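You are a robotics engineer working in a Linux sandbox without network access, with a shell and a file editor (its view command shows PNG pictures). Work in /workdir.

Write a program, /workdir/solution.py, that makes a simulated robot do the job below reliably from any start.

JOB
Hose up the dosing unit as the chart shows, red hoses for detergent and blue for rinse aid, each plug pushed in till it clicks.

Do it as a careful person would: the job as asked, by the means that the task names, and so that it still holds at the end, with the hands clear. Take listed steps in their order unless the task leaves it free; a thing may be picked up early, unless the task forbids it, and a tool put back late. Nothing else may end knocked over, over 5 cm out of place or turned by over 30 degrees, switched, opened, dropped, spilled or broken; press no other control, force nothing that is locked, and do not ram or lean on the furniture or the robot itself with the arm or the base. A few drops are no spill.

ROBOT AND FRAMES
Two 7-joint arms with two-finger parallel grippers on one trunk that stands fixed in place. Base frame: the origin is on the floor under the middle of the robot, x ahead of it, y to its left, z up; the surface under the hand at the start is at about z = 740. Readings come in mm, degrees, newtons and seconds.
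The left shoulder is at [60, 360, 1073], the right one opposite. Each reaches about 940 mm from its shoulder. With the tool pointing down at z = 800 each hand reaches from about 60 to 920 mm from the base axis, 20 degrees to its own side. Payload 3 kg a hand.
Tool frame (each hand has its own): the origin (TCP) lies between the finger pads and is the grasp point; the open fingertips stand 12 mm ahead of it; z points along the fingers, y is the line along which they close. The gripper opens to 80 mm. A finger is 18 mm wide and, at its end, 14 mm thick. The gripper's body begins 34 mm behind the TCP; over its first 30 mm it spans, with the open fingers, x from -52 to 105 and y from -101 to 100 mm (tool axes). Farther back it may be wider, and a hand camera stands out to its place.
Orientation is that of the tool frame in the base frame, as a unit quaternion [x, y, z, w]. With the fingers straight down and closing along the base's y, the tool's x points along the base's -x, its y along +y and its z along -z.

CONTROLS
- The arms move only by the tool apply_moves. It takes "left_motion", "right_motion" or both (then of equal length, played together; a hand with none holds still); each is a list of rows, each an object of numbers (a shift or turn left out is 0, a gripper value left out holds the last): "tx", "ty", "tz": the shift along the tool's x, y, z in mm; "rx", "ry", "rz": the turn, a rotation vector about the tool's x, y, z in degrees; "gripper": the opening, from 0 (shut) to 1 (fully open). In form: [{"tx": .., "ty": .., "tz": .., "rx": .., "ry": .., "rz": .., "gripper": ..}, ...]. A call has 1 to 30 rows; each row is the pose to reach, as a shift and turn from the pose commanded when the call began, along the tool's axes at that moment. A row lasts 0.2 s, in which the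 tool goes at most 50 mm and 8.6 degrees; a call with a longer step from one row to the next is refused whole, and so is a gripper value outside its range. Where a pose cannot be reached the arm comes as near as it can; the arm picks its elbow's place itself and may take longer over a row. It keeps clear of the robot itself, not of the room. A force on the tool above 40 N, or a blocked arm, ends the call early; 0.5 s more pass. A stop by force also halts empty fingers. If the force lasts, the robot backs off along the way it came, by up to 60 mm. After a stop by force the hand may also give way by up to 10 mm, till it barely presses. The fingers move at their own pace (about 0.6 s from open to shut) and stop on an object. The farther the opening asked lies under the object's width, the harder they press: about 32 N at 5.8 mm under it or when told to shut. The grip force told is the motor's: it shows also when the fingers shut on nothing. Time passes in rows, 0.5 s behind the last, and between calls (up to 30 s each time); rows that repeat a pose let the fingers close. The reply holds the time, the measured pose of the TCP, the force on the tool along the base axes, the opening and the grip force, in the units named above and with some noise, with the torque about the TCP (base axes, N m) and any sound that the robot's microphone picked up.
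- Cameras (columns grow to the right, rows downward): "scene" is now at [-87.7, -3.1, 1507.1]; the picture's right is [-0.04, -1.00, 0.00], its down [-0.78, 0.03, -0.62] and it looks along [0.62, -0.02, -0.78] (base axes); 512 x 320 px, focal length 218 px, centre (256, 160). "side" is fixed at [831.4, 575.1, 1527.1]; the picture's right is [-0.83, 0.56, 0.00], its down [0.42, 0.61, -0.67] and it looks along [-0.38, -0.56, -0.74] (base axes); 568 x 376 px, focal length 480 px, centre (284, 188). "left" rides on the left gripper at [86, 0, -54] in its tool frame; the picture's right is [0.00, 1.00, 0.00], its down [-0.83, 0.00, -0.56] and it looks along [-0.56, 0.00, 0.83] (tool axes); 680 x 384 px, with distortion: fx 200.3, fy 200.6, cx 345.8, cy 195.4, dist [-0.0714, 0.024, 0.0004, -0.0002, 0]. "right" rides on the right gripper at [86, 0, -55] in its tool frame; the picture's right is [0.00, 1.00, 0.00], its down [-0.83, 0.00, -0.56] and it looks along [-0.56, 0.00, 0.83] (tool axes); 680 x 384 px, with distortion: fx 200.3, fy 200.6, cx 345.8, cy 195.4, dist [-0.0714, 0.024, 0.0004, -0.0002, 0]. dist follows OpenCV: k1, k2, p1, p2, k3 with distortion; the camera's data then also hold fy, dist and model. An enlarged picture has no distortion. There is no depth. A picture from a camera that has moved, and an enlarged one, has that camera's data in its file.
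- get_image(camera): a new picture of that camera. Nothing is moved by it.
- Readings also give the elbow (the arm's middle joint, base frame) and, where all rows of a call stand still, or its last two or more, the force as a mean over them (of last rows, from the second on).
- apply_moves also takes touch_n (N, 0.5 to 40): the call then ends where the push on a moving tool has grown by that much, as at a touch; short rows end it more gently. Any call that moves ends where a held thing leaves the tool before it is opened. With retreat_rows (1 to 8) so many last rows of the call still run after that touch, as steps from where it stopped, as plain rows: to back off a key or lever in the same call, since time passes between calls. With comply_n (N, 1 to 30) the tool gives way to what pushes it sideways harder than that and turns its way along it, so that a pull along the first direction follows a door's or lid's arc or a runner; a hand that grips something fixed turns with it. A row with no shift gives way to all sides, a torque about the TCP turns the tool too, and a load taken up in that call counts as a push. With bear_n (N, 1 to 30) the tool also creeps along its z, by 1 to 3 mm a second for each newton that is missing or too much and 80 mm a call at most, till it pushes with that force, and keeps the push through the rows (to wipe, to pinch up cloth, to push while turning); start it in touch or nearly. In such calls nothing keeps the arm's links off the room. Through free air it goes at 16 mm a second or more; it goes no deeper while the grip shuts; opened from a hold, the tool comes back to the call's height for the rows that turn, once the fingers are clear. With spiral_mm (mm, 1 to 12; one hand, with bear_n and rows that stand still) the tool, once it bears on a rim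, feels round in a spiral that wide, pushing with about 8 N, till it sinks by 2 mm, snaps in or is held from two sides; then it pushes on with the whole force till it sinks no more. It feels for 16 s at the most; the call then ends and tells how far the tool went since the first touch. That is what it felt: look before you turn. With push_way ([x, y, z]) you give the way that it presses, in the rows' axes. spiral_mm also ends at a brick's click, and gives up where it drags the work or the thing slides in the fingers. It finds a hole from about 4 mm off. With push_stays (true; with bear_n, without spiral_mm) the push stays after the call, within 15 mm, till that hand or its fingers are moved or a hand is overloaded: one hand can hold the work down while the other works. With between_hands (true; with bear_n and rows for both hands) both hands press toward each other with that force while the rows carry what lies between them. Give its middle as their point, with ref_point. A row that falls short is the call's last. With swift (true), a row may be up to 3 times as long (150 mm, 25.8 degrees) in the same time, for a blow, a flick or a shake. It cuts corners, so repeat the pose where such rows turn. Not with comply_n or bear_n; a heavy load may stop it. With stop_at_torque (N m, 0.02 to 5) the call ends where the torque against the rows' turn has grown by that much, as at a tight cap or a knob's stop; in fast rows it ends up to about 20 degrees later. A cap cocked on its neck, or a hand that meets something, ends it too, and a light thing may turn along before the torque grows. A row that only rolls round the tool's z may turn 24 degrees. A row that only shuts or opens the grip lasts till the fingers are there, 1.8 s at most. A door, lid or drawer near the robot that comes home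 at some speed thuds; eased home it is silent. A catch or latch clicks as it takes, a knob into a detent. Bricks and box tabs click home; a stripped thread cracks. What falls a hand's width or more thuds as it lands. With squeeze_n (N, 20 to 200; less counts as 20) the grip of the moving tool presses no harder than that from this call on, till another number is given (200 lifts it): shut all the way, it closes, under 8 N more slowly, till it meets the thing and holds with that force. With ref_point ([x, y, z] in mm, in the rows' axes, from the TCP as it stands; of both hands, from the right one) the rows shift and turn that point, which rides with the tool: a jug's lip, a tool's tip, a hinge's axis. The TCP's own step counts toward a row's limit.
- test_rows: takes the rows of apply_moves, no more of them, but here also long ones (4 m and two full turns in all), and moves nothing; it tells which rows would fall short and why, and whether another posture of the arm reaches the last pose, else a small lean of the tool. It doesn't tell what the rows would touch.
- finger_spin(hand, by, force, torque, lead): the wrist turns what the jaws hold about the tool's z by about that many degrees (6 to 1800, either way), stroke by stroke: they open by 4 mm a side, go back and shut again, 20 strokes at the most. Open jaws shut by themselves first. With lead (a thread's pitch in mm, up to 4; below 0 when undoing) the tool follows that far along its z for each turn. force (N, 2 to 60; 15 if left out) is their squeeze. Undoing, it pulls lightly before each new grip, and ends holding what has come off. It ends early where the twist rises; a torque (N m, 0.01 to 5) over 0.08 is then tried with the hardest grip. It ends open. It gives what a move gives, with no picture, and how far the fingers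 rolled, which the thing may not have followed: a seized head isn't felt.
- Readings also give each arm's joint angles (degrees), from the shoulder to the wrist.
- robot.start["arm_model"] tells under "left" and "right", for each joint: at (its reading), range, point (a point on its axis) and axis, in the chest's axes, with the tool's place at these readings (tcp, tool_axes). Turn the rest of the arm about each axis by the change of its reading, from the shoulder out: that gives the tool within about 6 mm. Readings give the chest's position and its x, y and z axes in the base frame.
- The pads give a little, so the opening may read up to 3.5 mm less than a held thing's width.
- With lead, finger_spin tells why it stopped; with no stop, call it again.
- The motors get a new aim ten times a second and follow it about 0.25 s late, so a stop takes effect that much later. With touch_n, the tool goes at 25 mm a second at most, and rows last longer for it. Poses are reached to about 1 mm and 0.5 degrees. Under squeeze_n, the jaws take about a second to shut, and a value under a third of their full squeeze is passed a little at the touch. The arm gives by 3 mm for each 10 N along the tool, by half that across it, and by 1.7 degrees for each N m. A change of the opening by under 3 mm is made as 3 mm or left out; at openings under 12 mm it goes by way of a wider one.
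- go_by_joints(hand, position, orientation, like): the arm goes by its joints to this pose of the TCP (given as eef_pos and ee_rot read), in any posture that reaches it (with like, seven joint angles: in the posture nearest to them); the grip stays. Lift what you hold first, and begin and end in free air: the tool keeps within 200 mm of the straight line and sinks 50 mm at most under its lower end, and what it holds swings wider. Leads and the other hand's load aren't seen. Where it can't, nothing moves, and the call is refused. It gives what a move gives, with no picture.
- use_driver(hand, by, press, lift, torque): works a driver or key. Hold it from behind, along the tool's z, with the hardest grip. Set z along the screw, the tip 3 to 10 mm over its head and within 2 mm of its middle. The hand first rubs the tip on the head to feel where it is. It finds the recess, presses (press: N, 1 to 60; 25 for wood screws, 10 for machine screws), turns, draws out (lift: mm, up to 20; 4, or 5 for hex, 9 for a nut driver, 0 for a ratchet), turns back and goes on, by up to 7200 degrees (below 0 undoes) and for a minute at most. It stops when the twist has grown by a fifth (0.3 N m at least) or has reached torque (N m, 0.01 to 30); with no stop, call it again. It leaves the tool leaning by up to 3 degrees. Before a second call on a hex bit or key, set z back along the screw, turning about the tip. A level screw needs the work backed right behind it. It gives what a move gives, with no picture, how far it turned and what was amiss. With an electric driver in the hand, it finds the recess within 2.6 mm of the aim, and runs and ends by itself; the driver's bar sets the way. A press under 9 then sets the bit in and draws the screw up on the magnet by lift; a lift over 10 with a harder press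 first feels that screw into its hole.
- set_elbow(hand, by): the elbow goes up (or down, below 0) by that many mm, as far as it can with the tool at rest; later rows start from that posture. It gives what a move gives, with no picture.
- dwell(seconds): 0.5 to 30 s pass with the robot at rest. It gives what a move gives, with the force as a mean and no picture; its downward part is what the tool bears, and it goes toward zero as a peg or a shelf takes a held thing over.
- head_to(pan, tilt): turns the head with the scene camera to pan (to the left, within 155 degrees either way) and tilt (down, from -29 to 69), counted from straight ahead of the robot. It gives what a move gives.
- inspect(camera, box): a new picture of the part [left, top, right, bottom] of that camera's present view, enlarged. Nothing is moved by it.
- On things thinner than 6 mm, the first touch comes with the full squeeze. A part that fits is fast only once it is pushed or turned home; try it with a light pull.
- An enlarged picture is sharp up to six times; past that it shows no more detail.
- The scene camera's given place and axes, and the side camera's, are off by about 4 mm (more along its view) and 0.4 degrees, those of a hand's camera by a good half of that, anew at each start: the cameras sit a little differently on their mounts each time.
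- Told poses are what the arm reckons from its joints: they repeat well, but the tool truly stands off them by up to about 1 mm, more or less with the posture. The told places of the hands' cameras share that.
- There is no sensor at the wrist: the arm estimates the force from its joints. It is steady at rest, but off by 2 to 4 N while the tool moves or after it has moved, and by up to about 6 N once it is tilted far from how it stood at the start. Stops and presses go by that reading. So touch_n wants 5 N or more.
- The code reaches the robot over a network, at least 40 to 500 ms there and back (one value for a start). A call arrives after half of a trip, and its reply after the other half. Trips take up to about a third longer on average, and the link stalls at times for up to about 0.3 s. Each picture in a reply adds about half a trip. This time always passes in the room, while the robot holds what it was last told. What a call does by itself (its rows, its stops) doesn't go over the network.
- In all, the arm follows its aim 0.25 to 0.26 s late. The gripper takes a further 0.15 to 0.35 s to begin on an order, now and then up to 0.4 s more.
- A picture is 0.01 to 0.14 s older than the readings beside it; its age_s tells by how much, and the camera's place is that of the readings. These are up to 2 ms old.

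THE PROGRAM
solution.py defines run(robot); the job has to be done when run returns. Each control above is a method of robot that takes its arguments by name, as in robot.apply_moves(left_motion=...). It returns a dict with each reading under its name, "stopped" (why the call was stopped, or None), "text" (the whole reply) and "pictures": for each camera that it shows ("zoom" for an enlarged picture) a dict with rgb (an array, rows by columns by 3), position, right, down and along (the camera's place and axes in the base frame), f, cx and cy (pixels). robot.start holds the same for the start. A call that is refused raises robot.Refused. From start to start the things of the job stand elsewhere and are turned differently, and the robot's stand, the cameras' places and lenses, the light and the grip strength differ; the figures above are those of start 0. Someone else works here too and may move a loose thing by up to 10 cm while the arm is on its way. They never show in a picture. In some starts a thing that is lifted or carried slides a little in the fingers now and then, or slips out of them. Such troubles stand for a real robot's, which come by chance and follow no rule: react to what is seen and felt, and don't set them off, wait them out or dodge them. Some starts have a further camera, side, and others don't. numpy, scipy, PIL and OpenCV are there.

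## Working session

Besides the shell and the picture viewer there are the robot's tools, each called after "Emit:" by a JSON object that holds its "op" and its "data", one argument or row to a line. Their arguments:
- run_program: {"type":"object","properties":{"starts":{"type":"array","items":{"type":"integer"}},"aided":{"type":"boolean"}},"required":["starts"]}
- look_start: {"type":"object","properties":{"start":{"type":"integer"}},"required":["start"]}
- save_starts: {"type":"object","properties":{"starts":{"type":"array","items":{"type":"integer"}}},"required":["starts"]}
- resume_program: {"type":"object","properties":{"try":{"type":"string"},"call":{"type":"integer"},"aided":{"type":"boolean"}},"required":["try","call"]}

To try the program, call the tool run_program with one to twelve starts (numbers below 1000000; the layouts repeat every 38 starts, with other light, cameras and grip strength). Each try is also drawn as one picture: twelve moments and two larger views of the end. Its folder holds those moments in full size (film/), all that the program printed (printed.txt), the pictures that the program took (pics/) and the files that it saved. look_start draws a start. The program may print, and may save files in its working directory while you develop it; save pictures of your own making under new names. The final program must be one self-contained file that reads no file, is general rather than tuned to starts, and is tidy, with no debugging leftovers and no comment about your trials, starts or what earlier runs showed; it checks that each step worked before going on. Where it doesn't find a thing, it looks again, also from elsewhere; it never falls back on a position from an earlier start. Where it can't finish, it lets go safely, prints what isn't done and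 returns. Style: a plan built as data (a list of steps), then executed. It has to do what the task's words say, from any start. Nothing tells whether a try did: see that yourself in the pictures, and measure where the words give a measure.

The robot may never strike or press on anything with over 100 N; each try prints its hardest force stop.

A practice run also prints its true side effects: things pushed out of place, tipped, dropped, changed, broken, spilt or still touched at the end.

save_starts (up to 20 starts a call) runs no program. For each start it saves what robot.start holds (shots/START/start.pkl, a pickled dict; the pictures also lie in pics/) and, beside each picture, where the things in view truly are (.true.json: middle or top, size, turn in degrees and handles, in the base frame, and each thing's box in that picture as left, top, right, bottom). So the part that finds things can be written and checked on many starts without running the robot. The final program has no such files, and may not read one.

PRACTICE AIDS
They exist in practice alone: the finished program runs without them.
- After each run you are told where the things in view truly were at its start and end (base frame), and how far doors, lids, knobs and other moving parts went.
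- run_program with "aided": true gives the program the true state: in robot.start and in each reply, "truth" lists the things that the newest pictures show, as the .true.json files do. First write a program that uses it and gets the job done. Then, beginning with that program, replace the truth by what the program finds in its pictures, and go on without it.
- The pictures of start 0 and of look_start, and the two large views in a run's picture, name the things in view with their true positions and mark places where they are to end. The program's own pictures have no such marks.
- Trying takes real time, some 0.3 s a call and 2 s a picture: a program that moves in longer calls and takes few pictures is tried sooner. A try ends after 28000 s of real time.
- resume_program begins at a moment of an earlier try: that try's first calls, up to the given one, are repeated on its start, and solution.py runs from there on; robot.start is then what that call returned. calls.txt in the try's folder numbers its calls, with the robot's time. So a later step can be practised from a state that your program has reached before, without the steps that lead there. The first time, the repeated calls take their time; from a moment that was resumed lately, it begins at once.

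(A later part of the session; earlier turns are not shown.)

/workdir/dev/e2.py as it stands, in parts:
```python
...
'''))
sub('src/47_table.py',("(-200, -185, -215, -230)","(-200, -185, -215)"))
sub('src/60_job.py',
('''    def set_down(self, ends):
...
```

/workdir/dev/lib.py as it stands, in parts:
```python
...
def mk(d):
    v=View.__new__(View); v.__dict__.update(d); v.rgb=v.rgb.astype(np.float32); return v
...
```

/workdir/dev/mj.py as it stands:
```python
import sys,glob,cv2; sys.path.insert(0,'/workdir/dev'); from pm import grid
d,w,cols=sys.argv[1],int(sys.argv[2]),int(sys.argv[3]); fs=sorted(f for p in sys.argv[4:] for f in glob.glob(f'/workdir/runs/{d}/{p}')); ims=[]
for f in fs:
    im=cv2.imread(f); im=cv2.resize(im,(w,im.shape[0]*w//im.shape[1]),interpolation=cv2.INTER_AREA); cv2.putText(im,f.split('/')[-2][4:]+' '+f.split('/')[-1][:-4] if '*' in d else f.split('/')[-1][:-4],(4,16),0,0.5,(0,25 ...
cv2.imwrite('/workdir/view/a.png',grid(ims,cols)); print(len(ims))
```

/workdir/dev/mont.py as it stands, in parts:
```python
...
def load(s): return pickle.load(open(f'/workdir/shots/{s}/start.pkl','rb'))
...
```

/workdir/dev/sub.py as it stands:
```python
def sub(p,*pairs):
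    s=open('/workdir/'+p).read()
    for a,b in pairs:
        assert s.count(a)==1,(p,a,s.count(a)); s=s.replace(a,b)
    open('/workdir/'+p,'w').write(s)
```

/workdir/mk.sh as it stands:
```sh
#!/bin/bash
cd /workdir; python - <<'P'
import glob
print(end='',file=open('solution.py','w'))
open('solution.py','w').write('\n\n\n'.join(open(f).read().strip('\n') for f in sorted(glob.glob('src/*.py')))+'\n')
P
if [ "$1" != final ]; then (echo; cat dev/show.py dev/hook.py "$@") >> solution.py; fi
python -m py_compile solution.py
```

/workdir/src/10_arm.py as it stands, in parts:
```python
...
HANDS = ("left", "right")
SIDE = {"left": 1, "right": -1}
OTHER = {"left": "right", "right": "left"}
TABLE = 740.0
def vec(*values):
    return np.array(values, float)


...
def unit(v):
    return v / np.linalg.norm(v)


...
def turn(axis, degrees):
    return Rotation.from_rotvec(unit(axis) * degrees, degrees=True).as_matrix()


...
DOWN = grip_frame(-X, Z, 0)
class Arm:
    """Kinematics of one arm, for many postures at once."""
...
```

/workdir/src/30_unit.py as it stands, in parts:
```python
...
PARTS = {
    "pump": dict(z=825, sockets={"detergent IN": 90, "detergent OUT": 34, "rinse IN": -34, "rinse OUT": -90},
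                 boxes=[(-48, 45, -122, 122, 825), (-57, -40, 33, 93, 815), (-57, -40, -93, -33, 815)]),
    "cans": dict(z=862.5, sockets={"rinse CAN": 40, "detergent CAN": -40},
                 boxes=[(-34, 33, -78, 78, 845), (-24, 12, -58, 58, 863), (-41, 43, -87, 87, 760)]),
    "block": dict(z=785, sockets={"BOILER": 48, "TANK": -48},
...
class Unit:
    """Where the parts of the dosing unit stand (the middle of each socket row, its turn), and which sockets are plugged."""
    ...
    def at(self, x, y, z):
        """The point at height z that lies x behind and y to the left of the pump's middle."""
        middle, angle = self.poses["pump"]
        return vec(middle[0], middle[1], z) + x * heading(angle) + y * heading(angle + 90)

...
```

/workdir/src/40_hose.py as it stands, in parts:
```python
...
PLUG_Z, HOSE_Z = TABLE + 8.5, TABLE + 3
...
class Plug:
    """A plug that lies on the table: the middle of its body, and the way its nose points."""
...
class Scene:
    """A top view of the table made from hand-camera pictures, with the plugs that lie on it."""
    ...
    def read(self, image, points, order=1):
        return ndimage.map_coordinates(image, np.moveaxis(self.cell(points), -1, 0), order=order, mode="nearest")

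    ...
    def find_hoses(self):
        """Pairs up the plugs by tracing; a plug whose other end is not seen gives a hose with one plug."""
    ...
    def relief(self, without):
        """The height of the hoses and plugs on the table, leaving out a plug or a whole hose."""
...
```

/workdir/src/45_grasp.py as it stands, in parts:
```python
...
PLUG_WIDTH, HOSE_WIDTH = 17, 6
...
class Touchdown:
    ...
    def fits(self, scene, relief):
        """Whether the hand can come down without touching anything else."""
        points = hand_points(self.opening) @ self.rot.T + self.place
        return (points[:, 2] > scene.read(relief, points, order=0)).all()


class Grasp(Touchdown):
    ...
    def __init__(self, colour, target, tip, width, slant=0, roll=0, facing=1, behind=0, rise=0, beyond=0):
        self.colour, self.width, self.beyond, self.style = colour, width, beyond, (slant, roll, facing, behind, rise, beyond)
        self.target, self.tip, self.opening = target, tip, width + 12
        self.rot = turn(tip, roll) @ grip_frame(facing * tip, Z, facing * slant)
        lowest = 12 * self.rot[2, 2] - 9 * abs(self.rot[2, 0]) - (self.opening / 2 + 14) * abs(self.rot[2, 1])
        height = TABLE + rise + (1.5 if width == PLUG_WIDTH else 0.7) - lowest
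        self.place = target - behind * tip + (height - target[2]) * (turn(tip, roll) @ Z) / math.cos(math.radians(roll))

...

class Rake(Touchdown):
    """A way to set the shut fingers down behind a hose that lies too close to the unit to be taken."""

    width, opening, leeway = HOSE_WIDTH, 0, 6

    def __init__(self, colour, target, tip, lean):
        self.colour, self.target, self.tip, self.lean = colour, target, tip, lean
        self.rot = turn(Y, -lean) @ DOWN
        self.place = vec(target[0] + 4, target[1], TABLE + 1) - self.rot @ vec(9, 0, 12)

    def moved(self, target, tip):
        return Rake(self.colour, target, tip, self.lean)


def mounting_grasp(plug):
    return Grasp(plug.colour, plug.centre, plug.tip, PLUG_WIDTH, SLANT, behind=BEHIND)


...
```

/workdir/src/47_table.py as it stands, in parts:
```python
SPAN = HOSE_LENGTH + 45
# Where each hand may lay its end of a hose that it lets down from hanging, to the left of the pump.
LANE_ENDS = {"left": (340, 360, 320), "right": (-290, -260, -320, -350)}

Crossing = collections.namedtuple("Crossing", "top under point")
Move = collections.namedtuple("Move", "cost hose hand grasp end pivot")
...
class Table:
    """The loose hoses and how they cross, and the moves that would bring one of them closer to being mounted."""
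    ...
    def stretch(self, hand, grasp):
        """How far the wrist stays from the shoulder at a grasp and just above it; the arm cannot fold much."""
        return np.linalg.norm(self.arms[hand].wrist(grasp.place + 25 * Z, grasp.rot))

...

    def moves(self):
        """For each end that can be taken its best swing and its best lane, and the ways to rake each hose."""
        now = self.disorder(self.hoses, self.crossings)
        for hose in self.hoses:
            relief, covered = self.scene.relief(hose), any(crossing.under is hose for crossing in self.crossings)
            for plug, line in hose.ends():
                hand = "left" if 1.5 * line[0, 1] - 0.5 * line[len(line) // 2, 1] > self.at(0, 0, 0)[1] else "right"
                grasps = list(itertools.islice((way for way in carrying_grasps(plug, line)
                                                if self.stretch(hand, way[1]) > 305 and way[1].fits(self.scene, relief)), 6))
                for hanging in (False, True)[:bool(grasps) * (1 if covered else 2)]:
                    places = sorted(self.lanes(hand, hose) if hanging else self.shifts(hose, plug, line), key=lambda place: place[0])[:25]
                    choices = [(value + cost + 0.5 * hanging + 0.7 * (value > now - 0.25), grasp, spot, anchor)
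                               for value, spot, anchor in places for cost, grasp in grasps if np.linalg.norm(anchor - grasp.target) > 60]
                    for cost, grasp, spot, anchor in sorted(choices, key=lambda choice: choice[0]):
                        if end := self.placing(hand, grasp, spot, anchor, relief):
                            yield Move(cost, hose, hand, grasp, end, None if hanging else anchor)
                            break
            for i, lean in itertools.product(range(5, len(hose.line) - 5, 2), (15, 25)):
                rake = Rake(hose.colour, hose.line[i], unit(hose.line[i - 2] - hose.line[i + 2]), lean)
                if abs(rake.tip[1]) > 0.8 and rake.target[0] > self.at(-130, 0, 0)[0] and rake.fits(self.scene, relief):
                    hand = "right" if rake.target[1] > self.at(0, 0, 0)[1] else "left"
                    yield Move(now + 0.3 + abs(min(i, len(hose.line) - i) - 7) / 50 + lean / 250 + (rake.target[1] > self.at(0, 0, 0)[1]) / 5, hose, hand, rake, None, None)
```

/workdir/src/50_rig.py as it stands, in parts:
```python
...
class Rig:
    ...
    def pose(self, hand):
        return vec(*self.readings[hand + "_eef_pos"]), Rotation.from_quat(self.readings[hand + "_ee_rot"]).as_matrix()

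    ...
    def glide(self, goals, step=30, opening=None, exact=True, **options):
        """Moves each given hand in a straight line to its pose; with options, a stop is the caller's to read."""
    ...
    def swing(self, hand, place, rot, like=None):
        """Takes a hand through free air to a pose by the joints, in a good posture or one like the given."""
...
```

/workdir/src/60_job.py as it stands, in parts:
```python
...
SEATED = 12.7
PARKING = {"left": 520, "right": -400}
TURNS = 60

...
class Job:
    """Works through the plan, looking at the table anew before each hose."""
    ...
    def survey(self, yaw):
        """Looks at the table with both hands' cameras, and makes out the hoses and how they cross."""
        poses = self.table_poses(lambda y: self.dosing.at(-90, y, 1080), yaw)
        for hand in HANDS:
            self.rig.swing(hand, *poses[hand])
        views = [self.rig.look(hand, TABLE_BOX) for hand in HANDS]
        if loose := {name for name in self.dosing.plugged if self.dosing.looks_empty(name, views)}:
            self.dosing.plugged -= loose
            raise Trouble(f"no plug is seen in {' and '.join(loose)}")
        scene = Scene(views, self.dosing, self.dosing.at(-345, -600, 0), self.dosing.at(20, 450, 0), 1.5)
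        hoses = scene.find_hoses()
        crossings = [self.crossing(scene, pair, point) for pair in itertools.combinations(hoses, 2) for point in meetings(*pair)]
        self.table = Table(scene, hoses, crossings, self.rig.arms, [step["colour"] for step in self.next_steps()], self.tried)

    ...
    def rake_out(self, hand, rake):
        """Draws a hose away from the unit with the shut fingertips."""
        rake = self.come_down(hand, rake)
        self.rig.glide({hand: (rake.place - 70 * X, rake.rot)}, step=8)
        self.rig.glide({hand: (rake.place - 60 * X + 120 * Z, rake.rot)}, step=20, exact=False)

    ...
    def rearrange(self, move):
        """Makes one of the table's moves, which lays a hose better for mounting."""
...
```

View /workdir/view/a.png

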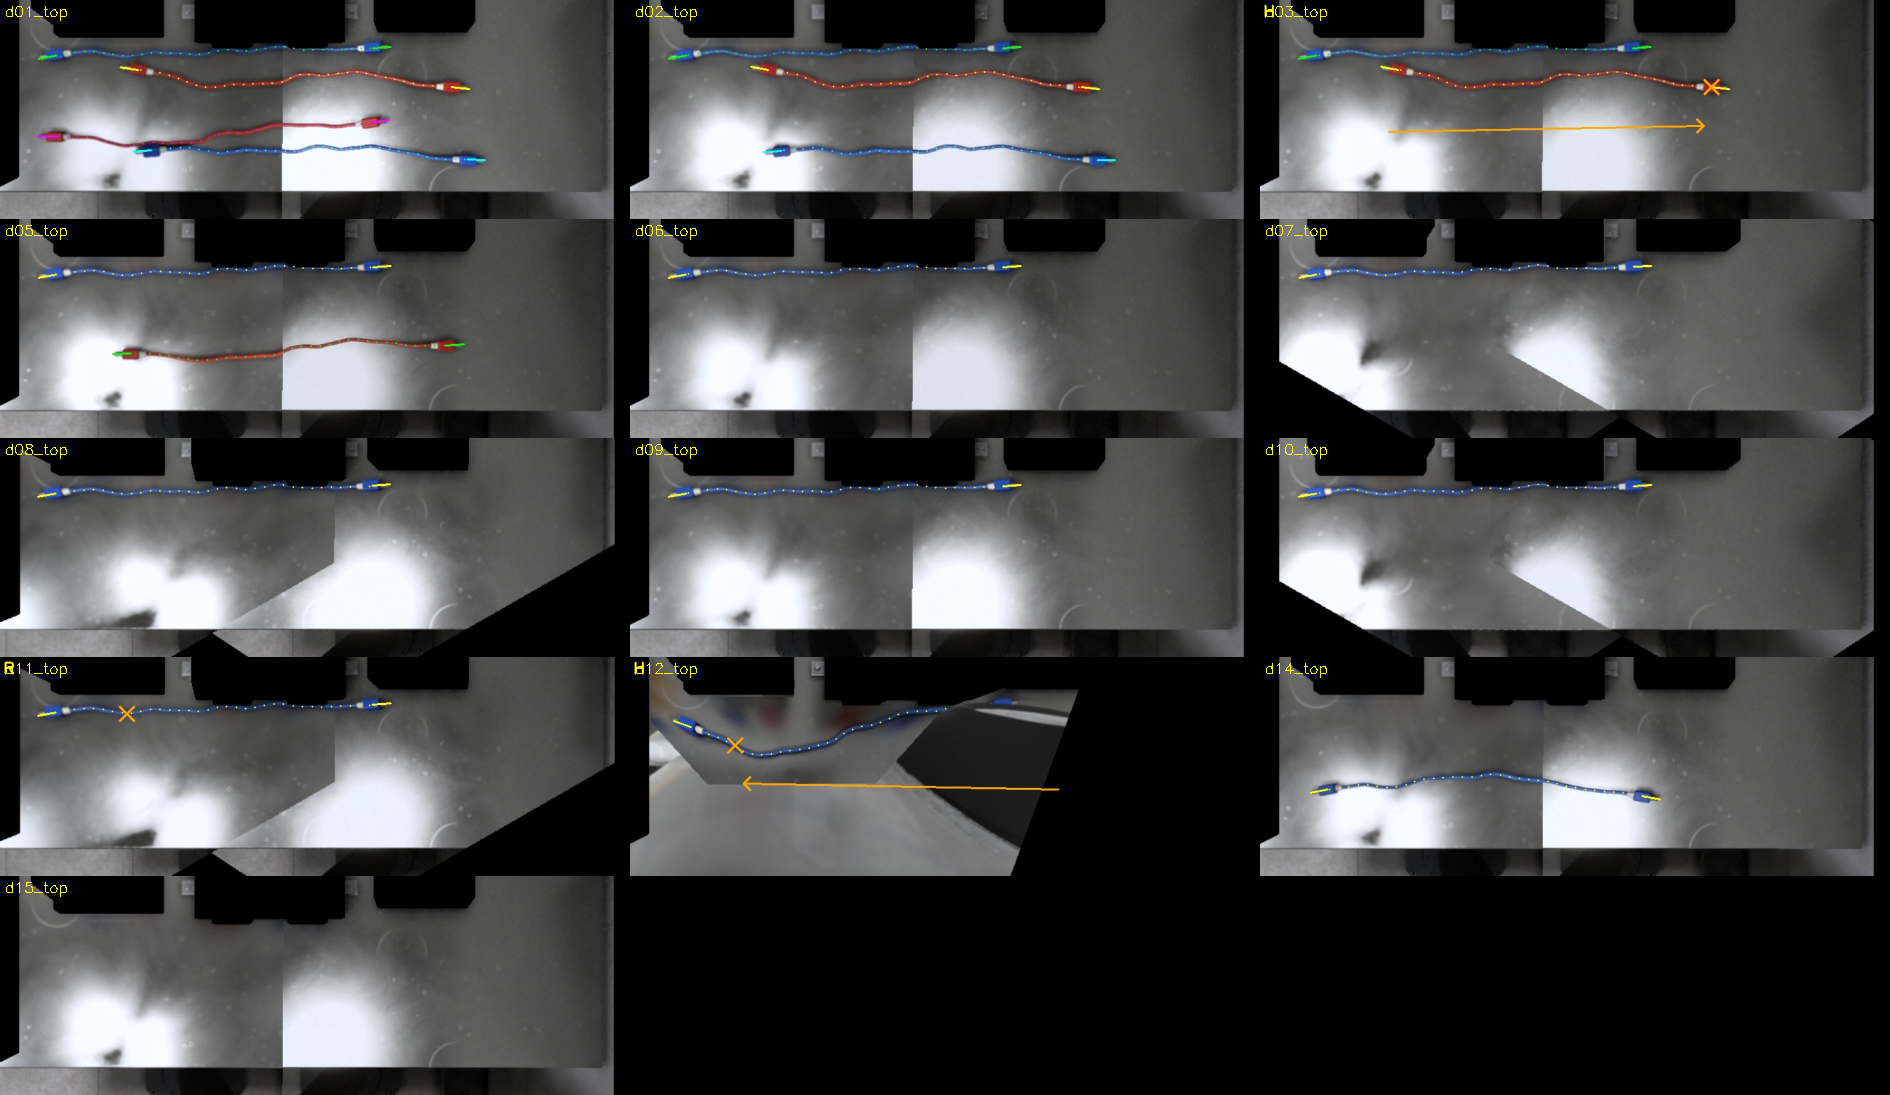

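```bash
cd /workdir && awk '/^rake_out/{f=1} f{print; n++} n>45{exit}' runs/021_start49/log.txt | sed -E 's/ +/ /g' | cut -c1-260
```

```text
rake_out right [474.2 208.5 743. ]
 #262 403s go_by r [ 465.9 -135.5 1028.6] q[ 26 -6 6 131 -11 64 9] g80.0 F[-1 0 1] 
 #263 405s go_by r [473.2 36.8 977.1] q[ 40 11 7 118 -22 54 44] g80.0 F[-1 0 0] 
 #264 407s go_by r [480.9 208.4 925.3] q[ 53 31 3 99 -36 40 82] g80.0 F[-1 0 1] 
 #265 408s apply r [481.3 209. 825.9] q[ 55 42 0 97 -40 31 89] g80.0 F[-3 -2 0] 
look_closely right [474.2 208.5 743. ]
 corrected [0.8 0.1 1. ] [0. 1. 0.]
 #267 410s apply r [482. 208.7 815.9] q[ 55 43 0 97 -41 31 89] g0.0 F[-2 -2 0] 
 #268 411s apply r [482.3 207.9 777.8] q[ 56 48 -1 94 -42 29 91] g0.0 F[-1 0 0] 
 #269 414s apply r [482.4 209.1 757.5] q[ 57 50 -2 93 -42 27 92] g0.0 F[0 0 4] ['touch_n'] 
 #270 416s apply r [412.9 208.7 757.3] q[ 63 46 -4 102 -45 26 101] g0.0 F[2 1 7] 
 #271 418s apply r [421. 208.7 872.2] q[ 60 32 0 106 -39 35 91] g0.0 F[0 0 0] 
survey 0
 #272 420s go_by l [ 418.8 319.7 1079.3] q[ 8 -26 -1 141 0 76 -17] g80.0 F[-1 0 0] 
 #273 422s go_by l [ 458.5 149.7 1079.6] q[ 13 -8 11 125 8 77 21] g80.0 F[-1 0 0] 
 #274 REFUSED go_by_joints it found no way there; nothing moved
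 #275 REFUSED go_by_joints it found no way there; nothing moved
 #276 REFUSED go_by_joints it found no way there; nothing moved
 #277 424s apply r [425.8 153.5 897.3] q[ 54 23 2 116 -33 33 82] g0.0 F[-1 0 -1] right hand out of reach, approached as far as the arm can: row 3 (row 3: the arm would meet the other arm; short by 25.0 mm and 2.0 degrees)
 hoses [('blue', 0, [[-97.0, 348.0, 69]])]
advance
rearrange 
park right
 #280 427s go_by r [413.7 7.6 943.3] q[ 43 5 6 132 -21 45 45] g0.0 F[0 0 0] 
 #281 429s go_by r [ 402. -138.2 988.8] q[ 26 -13 10 144 -9 57 9] g0.0 F[0 0 1] 
 #282 431s go_by r [ 390.1 -284. 1034.5] q[ 8 -30 7 152 -3 65 -24] g0.0 F[-1 0 0] 
 #283 432s go_by r [ 378.2 -430. 1080.1] q[-14 -41 1 155 1 66 -58] g0.0 F[0 0 0] 
take left (array([420.4, 244.7, 743. ]), array([0.5, 0.9, 0. ]), 6, (20, 0, 1, 0, 0, 80))
 #284 434s go_by l [ 445.5 182.2 1028.1] q[ 15 -12 11 137 -3 65 -8] g80.0 F[0 0 0] 
 #285 436s go_by l [433.2 213.2 976.4] q[ 17 -14 9 148 -14 52 -39] g80.0 F[-2 0 0] 
 #286 438s go_by l [420.7 245.1 925.2] q[ 14 -14 8 159 -31 35 -72] g80.0 F[0 0 1] 
 #287 439s apply l [419.8 244. 824.4] q[ 9 5 8 156 -58 23 -48] g80.0 F[-1 0 0] 
look_closely left (array([420.4, 244.7, 743. ]), array([0.5, 0.9, 0. ]), 6, (20, 0, 1, 0, 0, 80))
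 corrected [-0.9 0.8 0. ] [0.5 0.9 0. ]
 #289 442s apply l [419.4 245.6 815.6] q[ 9 7 7 155 -61 23 -45] g18.1 F[-2 0 0] 
 #290 443s apply l [420.1 245.6 776.6] q[ 10 16 5 151 -73 21 -34] g18.1 F[0 0 0] 
 #291 445s apply l [419.1 245.5 755.6] q[ 11 20 3 149 -78 20 -29] g18.1 F[ 0 -1 0] ['touch_n'] 
 #292 447s apply l [419.1 245.5 755.6] q[ 11 20 3 149 -78 20 -29] g4.7 F[ 0 -1 0] 
 #293 448s apply l [418.7 245.6 780.2] q[ 10 15 5 152 -72 21 -35] g4.7 F[ 0 0 -1] 
 #294 449s apply l [419.7 245.5 810.9] q[ 9 8 7 155 -62 22 -44] g4.7 F[1 0 0] 
 #295 450s apply l [418.3 245.8 829.8] q[ 9 4 8 157 -56 24 -49] g4.7 F[ 0 0 -2] 
hang left (array([356.9, 230.2, 743. ]), array([0., 1., 0.]), 6, (20, 0, 1, 0, 0, 80))
 #296 452s go_by l [354.5 118.1 955.2] q[ 31 -11 13 147 -14 57 -37] g4.6 F[-1 1 1] 
 #297 454s go_by l [ 351.5 -48.8 1078.1] q[ 36 -5 19 122 -6 67 -31] g4.6 F[ 0 1 -1] 
 #298 456s go_by l [ 348.1 -215. 1200.4] q[ 40 9 24 90 0 71 -27] g4.6 F[1 0 0] 
 #299 462s dwell 
```

```bash
cd /workdir && for s in 51; do grep -n -B22 -A8 "^recover" runs/021_start$s/log.txt | sed -E 's/ +/ /g' | cut -c1-230; done; grep -n -E "stopped in" runs/021_start53/log.txt | grep -v -E "changed by as much|bears again" | sed -E 's/ +/ /g' | cut -c1-260
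```

```text
120- #111 168s go_by r [ 434.7 -230.4 1004.7] q[ -5 -16 24 143 7 62 -18] g80.0 F[ 0 0 -1] 
121- #112 170s go_by r [ 458.2 -210.6 1079.5] q[ -6 -13 22 129 9 78 12] g80.0 F[-1 0 0] 
122- hoses [('blue', 0, [[-72.0, 102.0, 89], [-143.0, -419.0, 262]]), ('red', 0, [[-216.0, 230.0, 91], [-191.0, -294.0, 275]]), ('blue', 0, [[-174.0, 381.0, 97], [-128.0, -145.0, 278]])]
123-advance
124-rearrange 
125-park right
126- #115 174s go_by r [ 417.6 -295.7 1079.8] q[-11 -28 19 142 10 74 -23] g80.0 F[-2 0 0] 
127- #116 175s go_by r [ 377.8 -380.4 1079.8] q[-17 -44 12 155 9 67 -57] g80.0 F[-2 -2 -1] 
128-rake_out left [ 424. -309.2 743. ]
129- #117 177s go_by l [ 449.4 29.8 1028.3] q[ 22 3 18 118 -4 71 34] g79.8 F[0 2 1] 
130- #118 178s go_by l [ 441. -139.9 975.9] q[ 41 23 15 100 -17 65 53] g79.8 F[1 0 0] 
131- #119 REFUSED go_by_joints it found no way there; nothing moved
132- #120 REFUSED go_by_joints it found no way there; nothing moved
133- #121 REFUSED go_by_joints it found no way there; nothing moved
134- #122 181s apply l [ 434.3 -282.1 934.5] q[ 52 40 12 80 -24 56 73] g79.8 F[-1 1 0] left hand out of reach, approached as far as the arm can: row 6 (row 6: the arm would meet the other arm; short by 28.0 mm and 3.0 degrees)
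135- #123 182s apply l [ 434.5 -284.4 926.9] q[ 53 41 12 80 -25 55 73] g79.8 F[0 0 1] left hand out of reach, approached as far as the arm can: row 1 (row 1: the arm would meet the other arm; short by 20.0 mm and 1.0 degrees)
136-look_closely left [ 424. -309.2 743. ]
137- corrected [ 0. -0.1 1. ] [0.3 0.9 0. ]
138- #125 184s apply l [ 434.4 -284. 925.5] q[ 53 42 12 80 -24 55 73] g0.0 F[0 1 1] left hand out of reach, approached as far as the arm can: row 2 (row 2: the arm would meet the other arm; short by 6.0 mm and 0.0 degrees)
139- #126 185s apply l [ 434.4 -284. 925.6] q[ 53 42 12 80 -24 55 73] g0.0 F[1 1 1] left hand out of reach, approached as far as the arm can: row 2 (row 2: the arm would meet the other arm; short by 6.0 mm and 0.0 degrees)
140- #127 186s apply l [ 434.4 -284. 925.6] q[ 53 42 12 80 -24 55 73] g0.0 F[1 1 1] left hand out of reach, approached as far as the arm can: row 2 (row 2: the arm would meet the other arm; short by 6.0 mm and 0.0 degrees)
141- #128 187s apply l [ 434.4 -284. 925.6] q[ 53 42 12 80 -24 55 73] g0.0 F[0 1 1] left hand out of reach, approached as far as the arm can: row 2 (row 2: the arm would meet the other arm; short by 6.0 mm and 0.0 degrees)
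142:recover
143- #130 189s dwell 
144- #131 191s apply l [ 434.4 -284. 925.6] q[ 53 42 12 80 -24 55 73] g29.0 F[0 1 1] 
145- #132 192s apply l [ 434.4 -284. 925.6] q[ 53 42 12 80 -24 55 73] g29.0 F[0 1 1] left hand out of reach, approached as far as the arm can: row 1 (row 1: the arm would meet the other arm; short by 16.0 mm and 0.0 degrees)
146- #133 193s apply r [ 378.4 -380.3 1079.9] q[-17 -44 12 155 9 67 -57] g80.0 F[-2 -1 0] 
147- #134 194s apply l [ 434.4 -284. 925.6] q[ 53 42 12 80 -24 55 73] g79.8 F[1 1 1] 
148-park left
149- #135 196s go_by l [420.6 -77.6 964.7] q[ 43 17 12 110 -19 66 38] g79.8 F[0 2 0] 
150- #136 198s go_by l [ 405.8 128.3 1003.2] q[ 31 -5 7 132 -10 74 3] g79.8 F[2 0 1] 
387: #336 499s apply l [545.5 328.7 886.1] q[ 14 6 -15 146 119 34 -148] g16.3 F[ 1 -1 0] ['bear_n'] stopped in row 3 (left hand): the force on the tool passed its limit at 40 N (the readings are from after the the left tool went since the first touch: [3.3, -1
```

```bash
cd /workdir && cat dev/lib.py | head -40; python - <<'P'
exec(open('dev/sub.py').read())
sub('src/45_grasp.py',('''    def __init__(self, colour, target, tip, lean):
        self.colour, self.target, self.tip, self.lean = colour, target, tip, lean
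        self.rot = turn(Y, -lean) @ DOWN
        self.place = vec(target[0] + 4, target[1], TABLE + 1) - self.rot @ vec(9, 0, 12)

    def moved(self, target, tip):
        return Rake(self.colour, target, tip, self.lean)''','''    def __init__(self, colour, target, tip, lean, yaw):
        self.colour, self.target, self.tip, self.style = colour, target, tip, (lean, yaw)
        self.rot = turn(Z, yaw) @ turn(Y, -lean) @ DOWN
        self.place = vec(target[0] + 4 + 14 * abs(self.rot[0, 1]), target[1], TABLE + 1) - self.rot @ vec(9, 0, 12)

    def moved(self, target, tip):
        return Rake(self.colour, target, tip, *self.style)'''))
P
./mk.sh dev/x1.py
cat > dev/r1.py <<'P'
exec(open('dev/lib.py').read())
vs,po,pl=pickle.load(open('runs/021_start49/s06.pkl','rb'))
vs=[mk(v) for v in vs]; u=Unit(po); u.plugged=set(n for p in PARTS for n in PARTS[p]['sockets']); sc=Scene(vs,u,u.at(-345,-600,0),u.at(20,450,0),1.5)
print({k:v[0]-u.at(0,0,0) for k,v in po.items()})
ys=np.arange(-420,401,10)
print('         ',''.join('|' if y%100==0 else ' ' for y in ys))
for x in (-50,-56,-60,-64,-68,-72,-78,-85,-95):
  for name,leans,yaws in (('old',(15,25),(0,)),('29 ',(15,25,29),(0,)),('yaw',(15,25,29),(0,15,-15,30,-30,50,-50))):
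    print('%4d %s '%(x,name),''.join('#' if any(Rake('red',u.at(x,y,HOSE_Z),Y,l,w).fits(sc,sc.fixed) for l in leans for w in yaws) else '.' for y in ys))
P
python dev/r1.py
```

```text
import sys,pickle,glob,time; sys.path.insert(0,'/workdir/dev')
for f in sorted(glob.glob('/workdir/src/*.py')): exec(compile(open(f).read(),f,'exec'))
from pm import grid
np.set_printoptions(precision=1,suppress=True,linewidth=200)
def mk(d):
    v=View.__new__(View); v.__dict__.update(d); v.rgb=v.rgb.astype(np.float32); return v
def bgr(v): return np.clip(v[::-1,::-1,::-1],0,255).astype(np.uint8).copy()
{'pump': array([  0. ,   0. , 825.2]), 'cans': array([  1.8, 264.9, 862.4]), 'block': array([   9.9, -254.9,  785.6])}
            |         |         |         |         |         |         |         |         |
 -50 old  ########...........................................................................
 -50 29   ########...........................................................................
 -50 yaw  ########...........................................................................
 -56 old  ####################...............................................................
 -56 29   ####################...............................................................
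 -56 yaw  ####################......#........................................................
 -60 old  ####################...............................................................
 -60 29   #######################............................................................
 -60 yaw  #######################...##.......................................................
 -64 old  #######################............................................................
 -64 29   #######################............................................................
 -64 yaw  ############################.......................................................
 -68 old  #######################............................................................
 -68 29   ############################.............................##........................
 -68 yaw  ############################.............................##........................
 -72 old  #######################............................................................
 -72 29   ############################.............................#################.........
 -72 yaw  ############################.............................#################.........
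 -78 old  ############################.............................#################.........
 -78 29   ############################.............................#################.........
 -78 yaw  ############################.............................#################.........
 -85 old  ############################.............................#################.........
 -85 29   ###############################..........###..........####################.........
 -85 yaw  ###############################..........###..........####################.........
 -95 old  ###############################..........###..........####################.........
 -95 29   ##########################################################################.........
 -95 yaw  ##########################################################################.........
```

```bash
cd /workdir && python - <<'P'
exec(open('dev/sub.py').read())
s=open('src/45_grasp.py').read()
a=s.index('class Rake('); b=s.index('def mounting_grasp')
s=s[:a]+'''class Rake(Touchdown):
    """A way to draw out a hose that lies too close to the unit: the shut fingers go behind it, or press on its plug."""

    opening, leeway, stroke = 0, 6, -70 * X

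    def __init__(self, colour, target, tip, width, lean, yaw):
        self.colour, self.target, self.tip, self.width, self.style = colour, target, tip, width, (lean, yaw)
        self.rot = turn(Z, yaw) @ turn(Y, -lean) @ DOWN
        edge = (PLUG_WIDTH - 2) * Z if width == PLUG_WIDTH else vec(4 + 14 * abs(self.rot[0, 1]), 0, 1)
        self.place = vec(target[0], target[1], TABLE) + edge - self.rot @ vec(9, 0, 12)

    def moved(self, target, tip):
        return Rake(self.colour, target, tip, self.width, *self.style)


'''+s[b:]
open('src/45_grasp.py','w').write(s)
s=open('src/47_table.py').read()
a=s.index('            for i, lean in itertools.product(range(5')
s=s[:a]+'''            for cost, hand, rake in self.rakes(hose, relief):
                yield Move(now + 0.3 + cost, hose, hand, rake, None, None)
'''
s=s.replace('''    def moves(self):''','''    def rakes(self, hose, relief):
        """The ways to draw a hose away from the unit, as (cost, hand, rake); the arm needs room to fold for the stroke."""
        line = hose.line
        spots = [(abs(min(i, len(line) - i) - 7) / 50, line[i], unit(line[i - 2] - line[i + 2]), HOSE_WIDTH) for i in range(5, len(line) - 5, 2)]
        spots += [(1, plug.centre, plug.tip, PLUG_WIDTH) for plug in hose.plugs]
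        for (cost, target, tip, width), lean, yaw in itertools.product(spots, (15, 25, 29), (0, 15, -15)):
            rake, (behind, left, _) = Rake(hose.colour, target, tip, width, lean, yaw), target - self.at(0, 0, 0)
            if abs(tip[1]) > 0.8 and behind > -130 and rake.fits(self.scene, relief):
                for hand in HANDS:
                    if abs(left - PARKING[OTHER[hand]]) > 220 and -SIDE[hand] * left < 300 and self.stretch(hand, rake.moved(target + rake.stroke, tip)) > 310:
                        yield cost + (lean + abs(yaw)) / 250 + (left > 0) / 5 + max(0, -SIDE[hand] * left) / 5000, hand, rake

    def moves(self):''')
s=s.replace('''LANE_ENDS = {"left": (340, 360, 320), "right": (-290, -260, -320, -350)}
''','''LANE_ENDS = {"left": (340, 360, 320), "right": (-290, -260, -320, -350)}
PARKING = {"left": 520, "right": -400}
''').replace("# Where each hand may lay its end of a hose that it lets down from hanging, to the left of the pump.","# To the left of the pump: where each hand may lay its end of a hose that it lets down, and where it waits.")
open('src/47_table.py','w').write(s)
sub('src/60_job.py',('PARKING = {"left": 520, "right": -400}\n',''),
('''        self.rig.glide({hand: (rake.place - 70 * X, rake.rot)}, step=8)
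        self.rig.glide({hand: (rake.place - 60 * X + 120 * Z, rake.rot)}, step=20, exact=False)''',
'''        self.rig.glide({hand: (rake.place + rake.stroke, rake.rot)}, step=8)
        self.rig.glide({hand: (rake.place + rake.stroke + vec(10, 0, 120), rake.rot)}, step=20, exact=False)'''),
('''        for hand in HANDS:
            self.rig.swing(hand, *poses[hand])''','''        for hand in sorted(HANDS, key=lambda hand: SIDE[hand] * self.rig.pose(hand)[0][1]):
            self.rig.swing(hand, *poses[hand])'''))
P
cat > dev/r2.py <<'P'
exec(open('dev/lib.py').read())
st=pickle.load(open('shots/0/start.pkl','rb')); SH={h:Arm(st,h) for h in HANDS}
vs,po,pl=pickle.load(open('runs/021_start49/s06.pkl','rb'))
vs=[mk(v) for v in vs]; u=Unit(po); u.plugged=set(n for p in PARTS for n in PARTS[p]['sockets']); sc=Scene(vs,u,u.at(-345,-600,0),u.at(20,450,0),1.5)
H=sc.find_hoses(); T=Table(sc,H,[],SH,['blue'],[]); t=time.time()
R=sorted(T.rakes(H[0],sc.relief(H[0])),key=lambda r:r[0]); print(time.time()-t,len(R))
for c,h,r in R[:3]+R[-3:]: print(round(c,2),h,r.target-u.at(0,0,0),r.width,r.style)
ys=np.arange(-420,401,10)
print('         ',''.join('|' if y%100==0 else ' ' for y in ys))
for x in (-44,-50,-56,-60,-64,-68,-72,-78,-85,-95,-110,-125):
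  for name,w in (('hose',6),('plug',17)):
    row=''
    for y in ys:
        P=Plug('red',*u.at(x,y,0)[:2],90)
        fake=type('H',(),dict(colour='red',plugs=[P] if w==17 else [],line=u.at(x,y,HOSE_Z)+np.arange(-5,6 if w==6 else 0)[:,None]*8*Y))
        hs={h for _,h,_ in T.rakes(fake,sc.fixed)}
        row+='B' if len(hs)==2 else hs.pop()[0] if hs else '.'
    print('%4d %s'%(x,name),row)
P
python dev/r2.py; grep -n "" runs/021_start49/calls.txt | sed -n '225,250p' | cut -c1-120; grep -n -E "^survey|^advance" -A1 runs/021_start49/log.txt | grep "#2[0-9][0-9]" | cut -c1-100
```

```text
0.04530501365661621 19
0.45 right [-69.2 269.1 743. ] 6 (29, 0)
0.46 left [-73.8 237.5 743. ] 6 (25, 0)
0.48 left [-73.8 237.5 743. ] 6 (29, 0)
1.16 right [ -60.1 -172.3  748.5] 17 (25, 15)
1.19 left [ -60.1 -172.3  748.5] 17 (25, 15)
1.21 left [ -60.1 -172.3  748.5] 17 (29, 15)
            |         |         |         |         |         |         |         |         |
 -44 hose rrrrrrrr...........................................................................
 -44 plug rrrrrrrr...........................................................................
 -50 hose rrrrrrrr...........................................................................
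 -50 plug rrrrrrrr..................BB.......................................................
 -56 hose rrrrrrrr..........rr......B........................................................
 -56 plug rrrrrrrrrrrrrrrrrrrrrrrrBBBB.......................................................
 -60 hose rrrrrrrrrrrrrrrrrrrr..r...BB.......................................................
 -60 plug rrrrrrrrrrrrrrrrrrrrrrrrBBBB.......................................................
 -64 hose rrrrrrrrrrrrrrrrrrrrrrrrBBBB.......................................................
 -64 plug rrrrrrrrrrrrrrrrrrrrrrrrBBBB.............................BB........................
 -68 hose rrrrrrrrrrrrrrrrrrrrrrrrBBBB.............................BB........................
 -68 plug rrrrrrrrrrrrrrrrrrrrrrrrBBBB.............................BBBBBBBBBBBBrrr...........
 -72 hose rrrrrrrrrrrrrrrrrrrrrrrrBBBB.............................BBBBBBBBBBrrrrr...........
 -72 plug rrrrrrrr...rrrrrrrrrrrrrBBBBB...........................BBBBBBBBBBBBrrrr...........
 -78 hose rrrrrrrrrrrrrrrrrrrrrrrrBBBB.............................BBBBBBBBBBBBBrr...........
 -78 plug rrrr...........rrrrrrrrrBBBBBBBB.........BBB.........BBBBBBBBBBBBBBBBrrr...........
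 -85 hose rrrrrrr.....rrrrrrrrrrrrBBBBBBB..........BBB..........BBBBBBBBBBBBBBBBrr...........
 -85 plug rr...............rrrrrrrBBBBBBBBBBBBBBBBBBBBBBBBBBBBBBBBBBBBBBBBBBBBBBBBll.........
 -95 hose rr...............rrrrrrrBBBBBBBBBBBBBBBBBBBBBBBBBBBBBBBBBBBBBBBBBBBBBBBBll.........
 -95 plug ....................r.rrBBBBBBBBBBBBBBBBBBBBBBBBBBBBBBBBBBBBBBBBBBBBBBBr...........
-110 hose .....................rrrBBBBBBBBBBBBBBBBBBBBBBBBBBBBBBBBBBBBBBBBBBBBBBrr...........
-110 plug .......................rBBBBBBBBBBBBBBBBBBBBBBBBBBBBBBBBBBBBBBBBBBBBrrrr...........
-125 hose ........................BBBBBBBBBBBBBBBBBBBBBBBBBBBBBBBBBBBBBBBBBBBrrrrr...........
-125 plug ........................lBBBBBBBBBBBBBBBBBBBBBBBBBBBBBBBBBBBBBBBBBrrrrrr...........
225:225 350.6 s apply_moves
226:226 353.6 s go_by_joints
227:227 355.7 s go_by_joints
228:228 357.6 s go_by_joints
229:229 359.6 s go_by_joints
230:230 361.6 s go_by_joints
231:231 363.5 s go_by_joints
232:232 365.4 s go_by_joints
233:233 365.6 s inspect
234:234 366.0 s inspect
235:235 368.1 s go_by_joints
236:236 369.8 s go_by_joints
237:237 370.0 s inspect
238:238 370.4 s inspect
239:239 372.5 s go_by_joints
240:240 374.2 s go_by_joints
241:241 375.9 s go_by_joints
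242:242 377.6 s go_by_joints
243:243 377.9 s inspect
244:244 378.2 s inspect
245:245 380.4 s go_by_joints
246:246 382.1 s go_by_joints
247:247 382.3 s inspect
248:248 382.7 s inspect
249:249 384.8 s go_by_joints
250:250 386.5 s go_by_joints
264-  #229 360s go_by l [ 418.2  319.4 1079.7] q[  9 -26  -2 142   0  75 -17] g80.0 F[-1  0  0]  
271-  #235 368s go_by l [ 458.3  198.  1079.9] q[ 18 -16   3 133   0  70  -8] g80.0 F[1 0 0]  
276-  #239 372s go_by l [ 458.2  150.  1079.8] q[ 17 -13   8 131   5  68  22] g80.0 F[0 1 0]  
283-  #245 380s go_by l [ 458.8  150.  1079.6] q[ 16  -8   8 125   7  77  21] g80.0 F[0 0 0]  
288-  #249 385s go_by l [ 458.1  198.4 1080.1] q[ 16 -16   5 133   0  70  -8] g80.0 F[0 0 0]  
293-  #253 389s go_by l [ 458.1  149.9 1080. ] q[ 15 -14  10 131   5  68  22] g80.0 F[0 0 0]  
317-  #272 420s go_by l [ 418.8  319.7 1079.3] q[  8 -26  -1 141   0  76 -17] g80.0 F[-1  0  0]  
```

```bash
cd /workdir && python - <<'P'
exec(open('dev/sub.py').read())
sub('src/47_table.py',("tip)) > 310:\n                        yield cost","tip)) > 285:\n                        yield cost"))
sub('src/60_job.py',("rake.rot)}, step=8)","rake.rot)}, step=8, exact=False)"))
P
cat > dev/x4.py <<'P'
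def _work(s):
    for k in range(3):
        s.survey(0)
        M=[m for m in s.table.moves() if m.end is None and m.grasp.width==PLUG_WIDTH]
        if k==2 or not M: break
        m=max(M,key=lambda m:m.grasp.target[0]-m.cost*20); print('drag',m.hand,(m.grasp.target-s.dosing.at(0,0,0)).round(),m.grasp.style)
        s.rearrange(m)
    return True
Job.work=_work
P
./mk.sh dev/x1.py dev/x4.py
```

```text
(no output)
```

Emit:
{"op": "run_program", "data": {
  "starts": [49,55,59]
}}

```text
start 49: the program ran to its end; ended at 78 s after 56 calls; force stops 0; side effects: none; picture: runs/022_start49/film.png
truly, at the start (base frame, mm): red hose middle [343.0, 63.0, 744.0]; red hose plug middle [341.0, 326.0, 748.0], turned -89.0 degrees; red hose plug middle [364.0, -200.0, 748.0], turned -79.0 degrees; blue hose middle [317.0, -96.0, 745.0]; blue hose plug middle [318.0, 169.0, 751.0], turned -175.0 degrees; blue hose plug middle [302.0, -360.0, 748.0], turned -40.0 degrees; red hose middle [435.0, -71.0, 744.0]; red hose plug middle [452.0, 190.0, 748.0], turned -39.0 degrees; red hose plug middle [422.0, -333.0, 748.0], turned -84.0 degrees; blue hose middle [483.0, 61.0, 744.0]; blue hose plug middle [475.0, 326.0, 748.0], turned -82.0 degrees; blue hose plug middle [488.0, -204.0, 748.0], turned -84.0 degrees; blanking plug middle [558.0, -285.0, 798.0], turned 90.0 degrees; hose chart middle [726.0, -123.0, 903.0], turned -104.0 degrees; stacking post middle [378.0, 430.0, 785.0], turned 90.0 degrees
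truly, at the end (base frame, mm): red hose middle [343.0, 63.0, 744.0]; red hose plug middle [341.0, 326.0, 748.0], turned -89.0 degrees; red hose plug middle [364.0, -200.0, 748.0], turned -79.0 degrees; blue hose middle [317.0, -96.0, 745.0]; blue hose plug middle [318.0, 169.0, 751.0], turned -175.0 degrees; blue hose plug middle [302.0, -360.0, 748.0], turned -40.0 degrees; red hose middle [435.0, -71.0, 744.0]; red hose plug middle [452.0, 190.0, 748.0], turned -39.0 degrees; red hose plug middle [422.0, -333.0, 748.0], turned -84.0 degrees; blue hose middle [483.0, 61.0, 744.0]; blue hose plug middle [475.0, 326.0, 748.0], turned -74.0 degrees; blue hose plug middle [485.0, -204.0, 748.0], turned -82.0 degrees; blanking plug middle [558.0, -285.0, 798.0], turned 90.0 degrees; hose chart middle [726.0, -123.0, 903.0], turned -104.0 degrees; stacking post middle [378.0, 430.0, 785.0], turned 90.0 degrees
drag right [ -60. -172.  748.] (15, 15)
drag right [ -61. -172.  748.] (15, 15)
All four hoses have clicked in and are seen in their sockets.
RR

start 55: the program ran to its end; ended at 90 s after 60 calls; force stops 0; side effects: none; picture: runs/022_start55/film.png
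truly, at the start (base frame, mm): red hose middle [329.0, 76.0, 744.0]; red hose plug middle [340.0, 336.0, 748.0], turned -3.0 degrees; red hose plug middle [334.0, -187.0, 748.0], turned 38.0 degrees; blue hose middle [380.0, -63.0, 744.0]; blue hose plug middle [352.0, 200.0, 748.0], turned -32.0 degrees; blue hose plug middle [378.0, -326.0, 748.0], turned -57.0 degrees; red hose middle [450.0, -110.0, 745.0]; red hose plug middle [443.0, 153.0, 749.0], turned 91.0 degrees; red hose plug middle [457.0, -374.0, 748.0], turned -65.0 degrees; blue hose middle [448.0, 82.0, 744.0]; blue hose plug middle [403.0, 342.0, 748.0], turned -62.0 degrees; blue hose plug middle [493.0, -177.0, 748.0], turned -63.0 degrees; blanking plug middle [558.0, -235.0, 798.0], turned 90.0 degrees; hose chart middle [701.0, -42.0, 903.0], turned -94.0 degrees; stacking post middle [378.0, 480.0, 785.0], turned 90.0 degrees; cross divider middle [585.0, 567.0, 771.0], turned -90.0 degrees
truly, at the end (base frame, mm): red hose middle [329.0, 76.0, 744.0]; red hose plug middle [340.0, 336.0, 748.0], turned -3.0 degrees; red hose plug middle [334.0, -187.0, 748.0], turned 38.0 degrees; blue hose middle [380.0, -63.0, 744.0]; blue hose plug middle [352.0, 200.0, 748.0], turned -32.0 degrees; blue hose plug middle [378.0, -326.0, 748.0], turned -57.0 degrees; red hose middle [450.0, -110.0, 745.0]; red hose plug middle [443.0, 153.0, 749.0], turned 91.0 degrees; red hose plug middle [457.0, -374.0, 748.0], turned -65.0 degrees; blue hose middle [447.0, 82.0, 744.0]; blue hose plug middle [403.0, 342.0, 748.0], turned -65.0 degrees; blue hose plug middle [489.0, -178.0, 748.0], turned -45.0 degrees; blanking plug middle [558.0, -235.0, 798.0], turned 90.0 degrees; hose chart middle [701.0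, -42.0, 903.0], turned -94.0 degrees; stacking post middle [378.0, 480.0, 785.0], turned 90.0 degrees
drag right [ -55. -196.  748.] (25, 15)
drag right [ -55. -196.  748.] (25, 15)
All four hoses have clicked in and are seen in their sockets.
RR

start 59: the program ran to its end; ended at 76 s after 52 calls; force stops 0; side effects: none; picture: runs/022_start59/film.png
truly, at the start (base frame, mm): red hose middle [303.0, 55.0, 744.0]; red hose plug middle [286.0, 318.0, 748.0], turned -58.0 degrees; red hose plug middle [321.0, -208.0, 748.0], turned -75.0 degrees; blue hose middle [358.0, -39.0, 744.0]; blue hose plug middle [315.0, 221.0, 748.0], turned -53.0 degrees; blue hose plug middle [400.0, -300.0, 748.0], turned -70.0 degrees; red hose middle [479.0, -77.0, 744.0]; red hose plug middle [470.0, 186.0, 748.0], turned -60.0 degrees; red hose plug middle [487.0, -341.0, 748.0], turned -77.0 degrees; blue hose middle [446.0, 74.0, 744.0]; blue hose plug middle [478.0, 335.0, 748.0], turned -69.0 degrees; blue hose plug middle [414.0, -188.0, 748.0], turned -86.0 degrees; blanking plug middle [558.0, -235.0, 798.0], turned 90.0 degrees; hose chart middle [762.0, -4.0, 903.0], turned -94.0 degrees; stacking post middle [378.0, 480.0, 785.0], turned 90.0 degrees; stacking post middle [378.0, 538.0, 785.0], turned 90.0 degrees
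truly, at the end (base frame, mm): red hose middle [303.0, 55.0, 744.0]; red hose plug middle [286.0, 318.0, 748.0], turned -58.0 degrees; red hose plug middle [321.0, -208.0, 748.0], turned -75.0 degrees; blue hose middle [358.0, -39.0, 744.0]; blue hose plug middle [315.0, 221.0, 748.0], turned -53.0 degrees; blue hose plug middle [400.0, -300.0, 748.0], turned -70.0 degrees; red hose middle [478.0, -77.0, 744.0]; red hose plug middle [470.0, 186.0, 748.0], turned -47.0 degrees; red hose plug middle [485.0, -341.0, 748.0], turned -40.0 degrees; blue hose middle [446.0, 74.0, 744.0]; blue hose plug middle [478.0, 335.0, 748.0], turned -69.0 degrees; blue hose plug middle [414.0, -188.0, 748.0], turned -86.0 degrees; blanking plug middle [558.0, -235.0, 798.0], turned 90.0 degrees; stacking post middle [378.0, 538.0, 785.0], turned 90.0 degrees; stacking post middle [378.0, 596.0, 785.0], turned 90.0 degrees; stacking post middle [378.0, 480.0, 785.0], turned 90.0 degrees
drag right [ -61. -361.  748.] (15, 0)
drag right [ -62. -362.  748.] (15, 0)
EXC Trouble('stopped in row 7 (right hand): the arm was blocked (forearm on something outside); the commanded pose is now the measured one')
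RR
```

```bash
cd /workdir && python dev/mj.py '022_start*' 630 3 'd*_top.jpg'; grep -h -A12 "^rake_out" runs/022_start49/log.txt | grep -E "apply|rake" | sed -E 's/ +/ /g' | cut -c1-200
```

```text
8
rake_out right [ 488.5 -202.2 748.5]
 #27 29s apply r [ 492.6 -200.7 839.1] q[ 22 11 -3 153 -8 0 12] g80.0 F[-1 -1 0] 
 #29 31s apply r [ 493.9 -200.6 828.3] q[ 24 13 -5 152 -8 -1 12] g0.0 F[0 0 0] 
 #30 32s apply r [ 494.4 -199.7 791.1] q[ 25 21 -6 150 -8 -7 13] g0.0 F[0 0 0] 
 #31 35s apply r [ 493.9 -200.4 771.4] q[ 25 25 -6 149 -8 -9 13] g0.0 F[-1 -1 0] ['touch_n'] stopped in row 8 (right hand): the force on the tool changed by as much as was asked; the commanded pose no
 #32 38s apply r [ 424.5 -200.3 769. ] q[ 34 22 -10 160 -3 -17 14] g0.0 F[-2 0 0] 
 #33 40s apply r [ 433.9 -199.6 888.6] q[ 75 -8 -60 161 -42 10 40] g0.0 F[-1 0 -2] 
rake_out right [ 487.8 -201.8 748.5]
 #44 59s apply r [ 492.5 -199.9 839.3] q[ 23 11 -5 153 -11 0 15] g80.0 F[0 0 1] 
 #46 61s apply r [ 494.1 -201. 828.9] q[ 23 13 -5 152 -11 0 15] g0.0 F[-2 0 1] 
 #47 62s apply r [ 493.6 -199.3 790.2] q[ 26 21 -8 150 -11 -7 16] g0.0 F[0 0 0] 
 #48 65s apply r [ 493.6 -199.9 771.2] q[ 25 25 -7 149 -11 -10 16] g0.0 F[0 0 0] ['touch_n'] stopped in row 8 (right hand): the force on the tool changed by as much as was asked; the commanded pose no
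 #49 67s apply r [ 424. -200.6 769.5] q[ 35 22 -11 160 -6 -17 16] g0.0 F[-2 -1 -1] 
 #50 69s apply r [ 433.5 -199.8 888.3] q[ 68 -6 -52 162 -36 9 35] g0.0 F[-3 -1 -1] 
```

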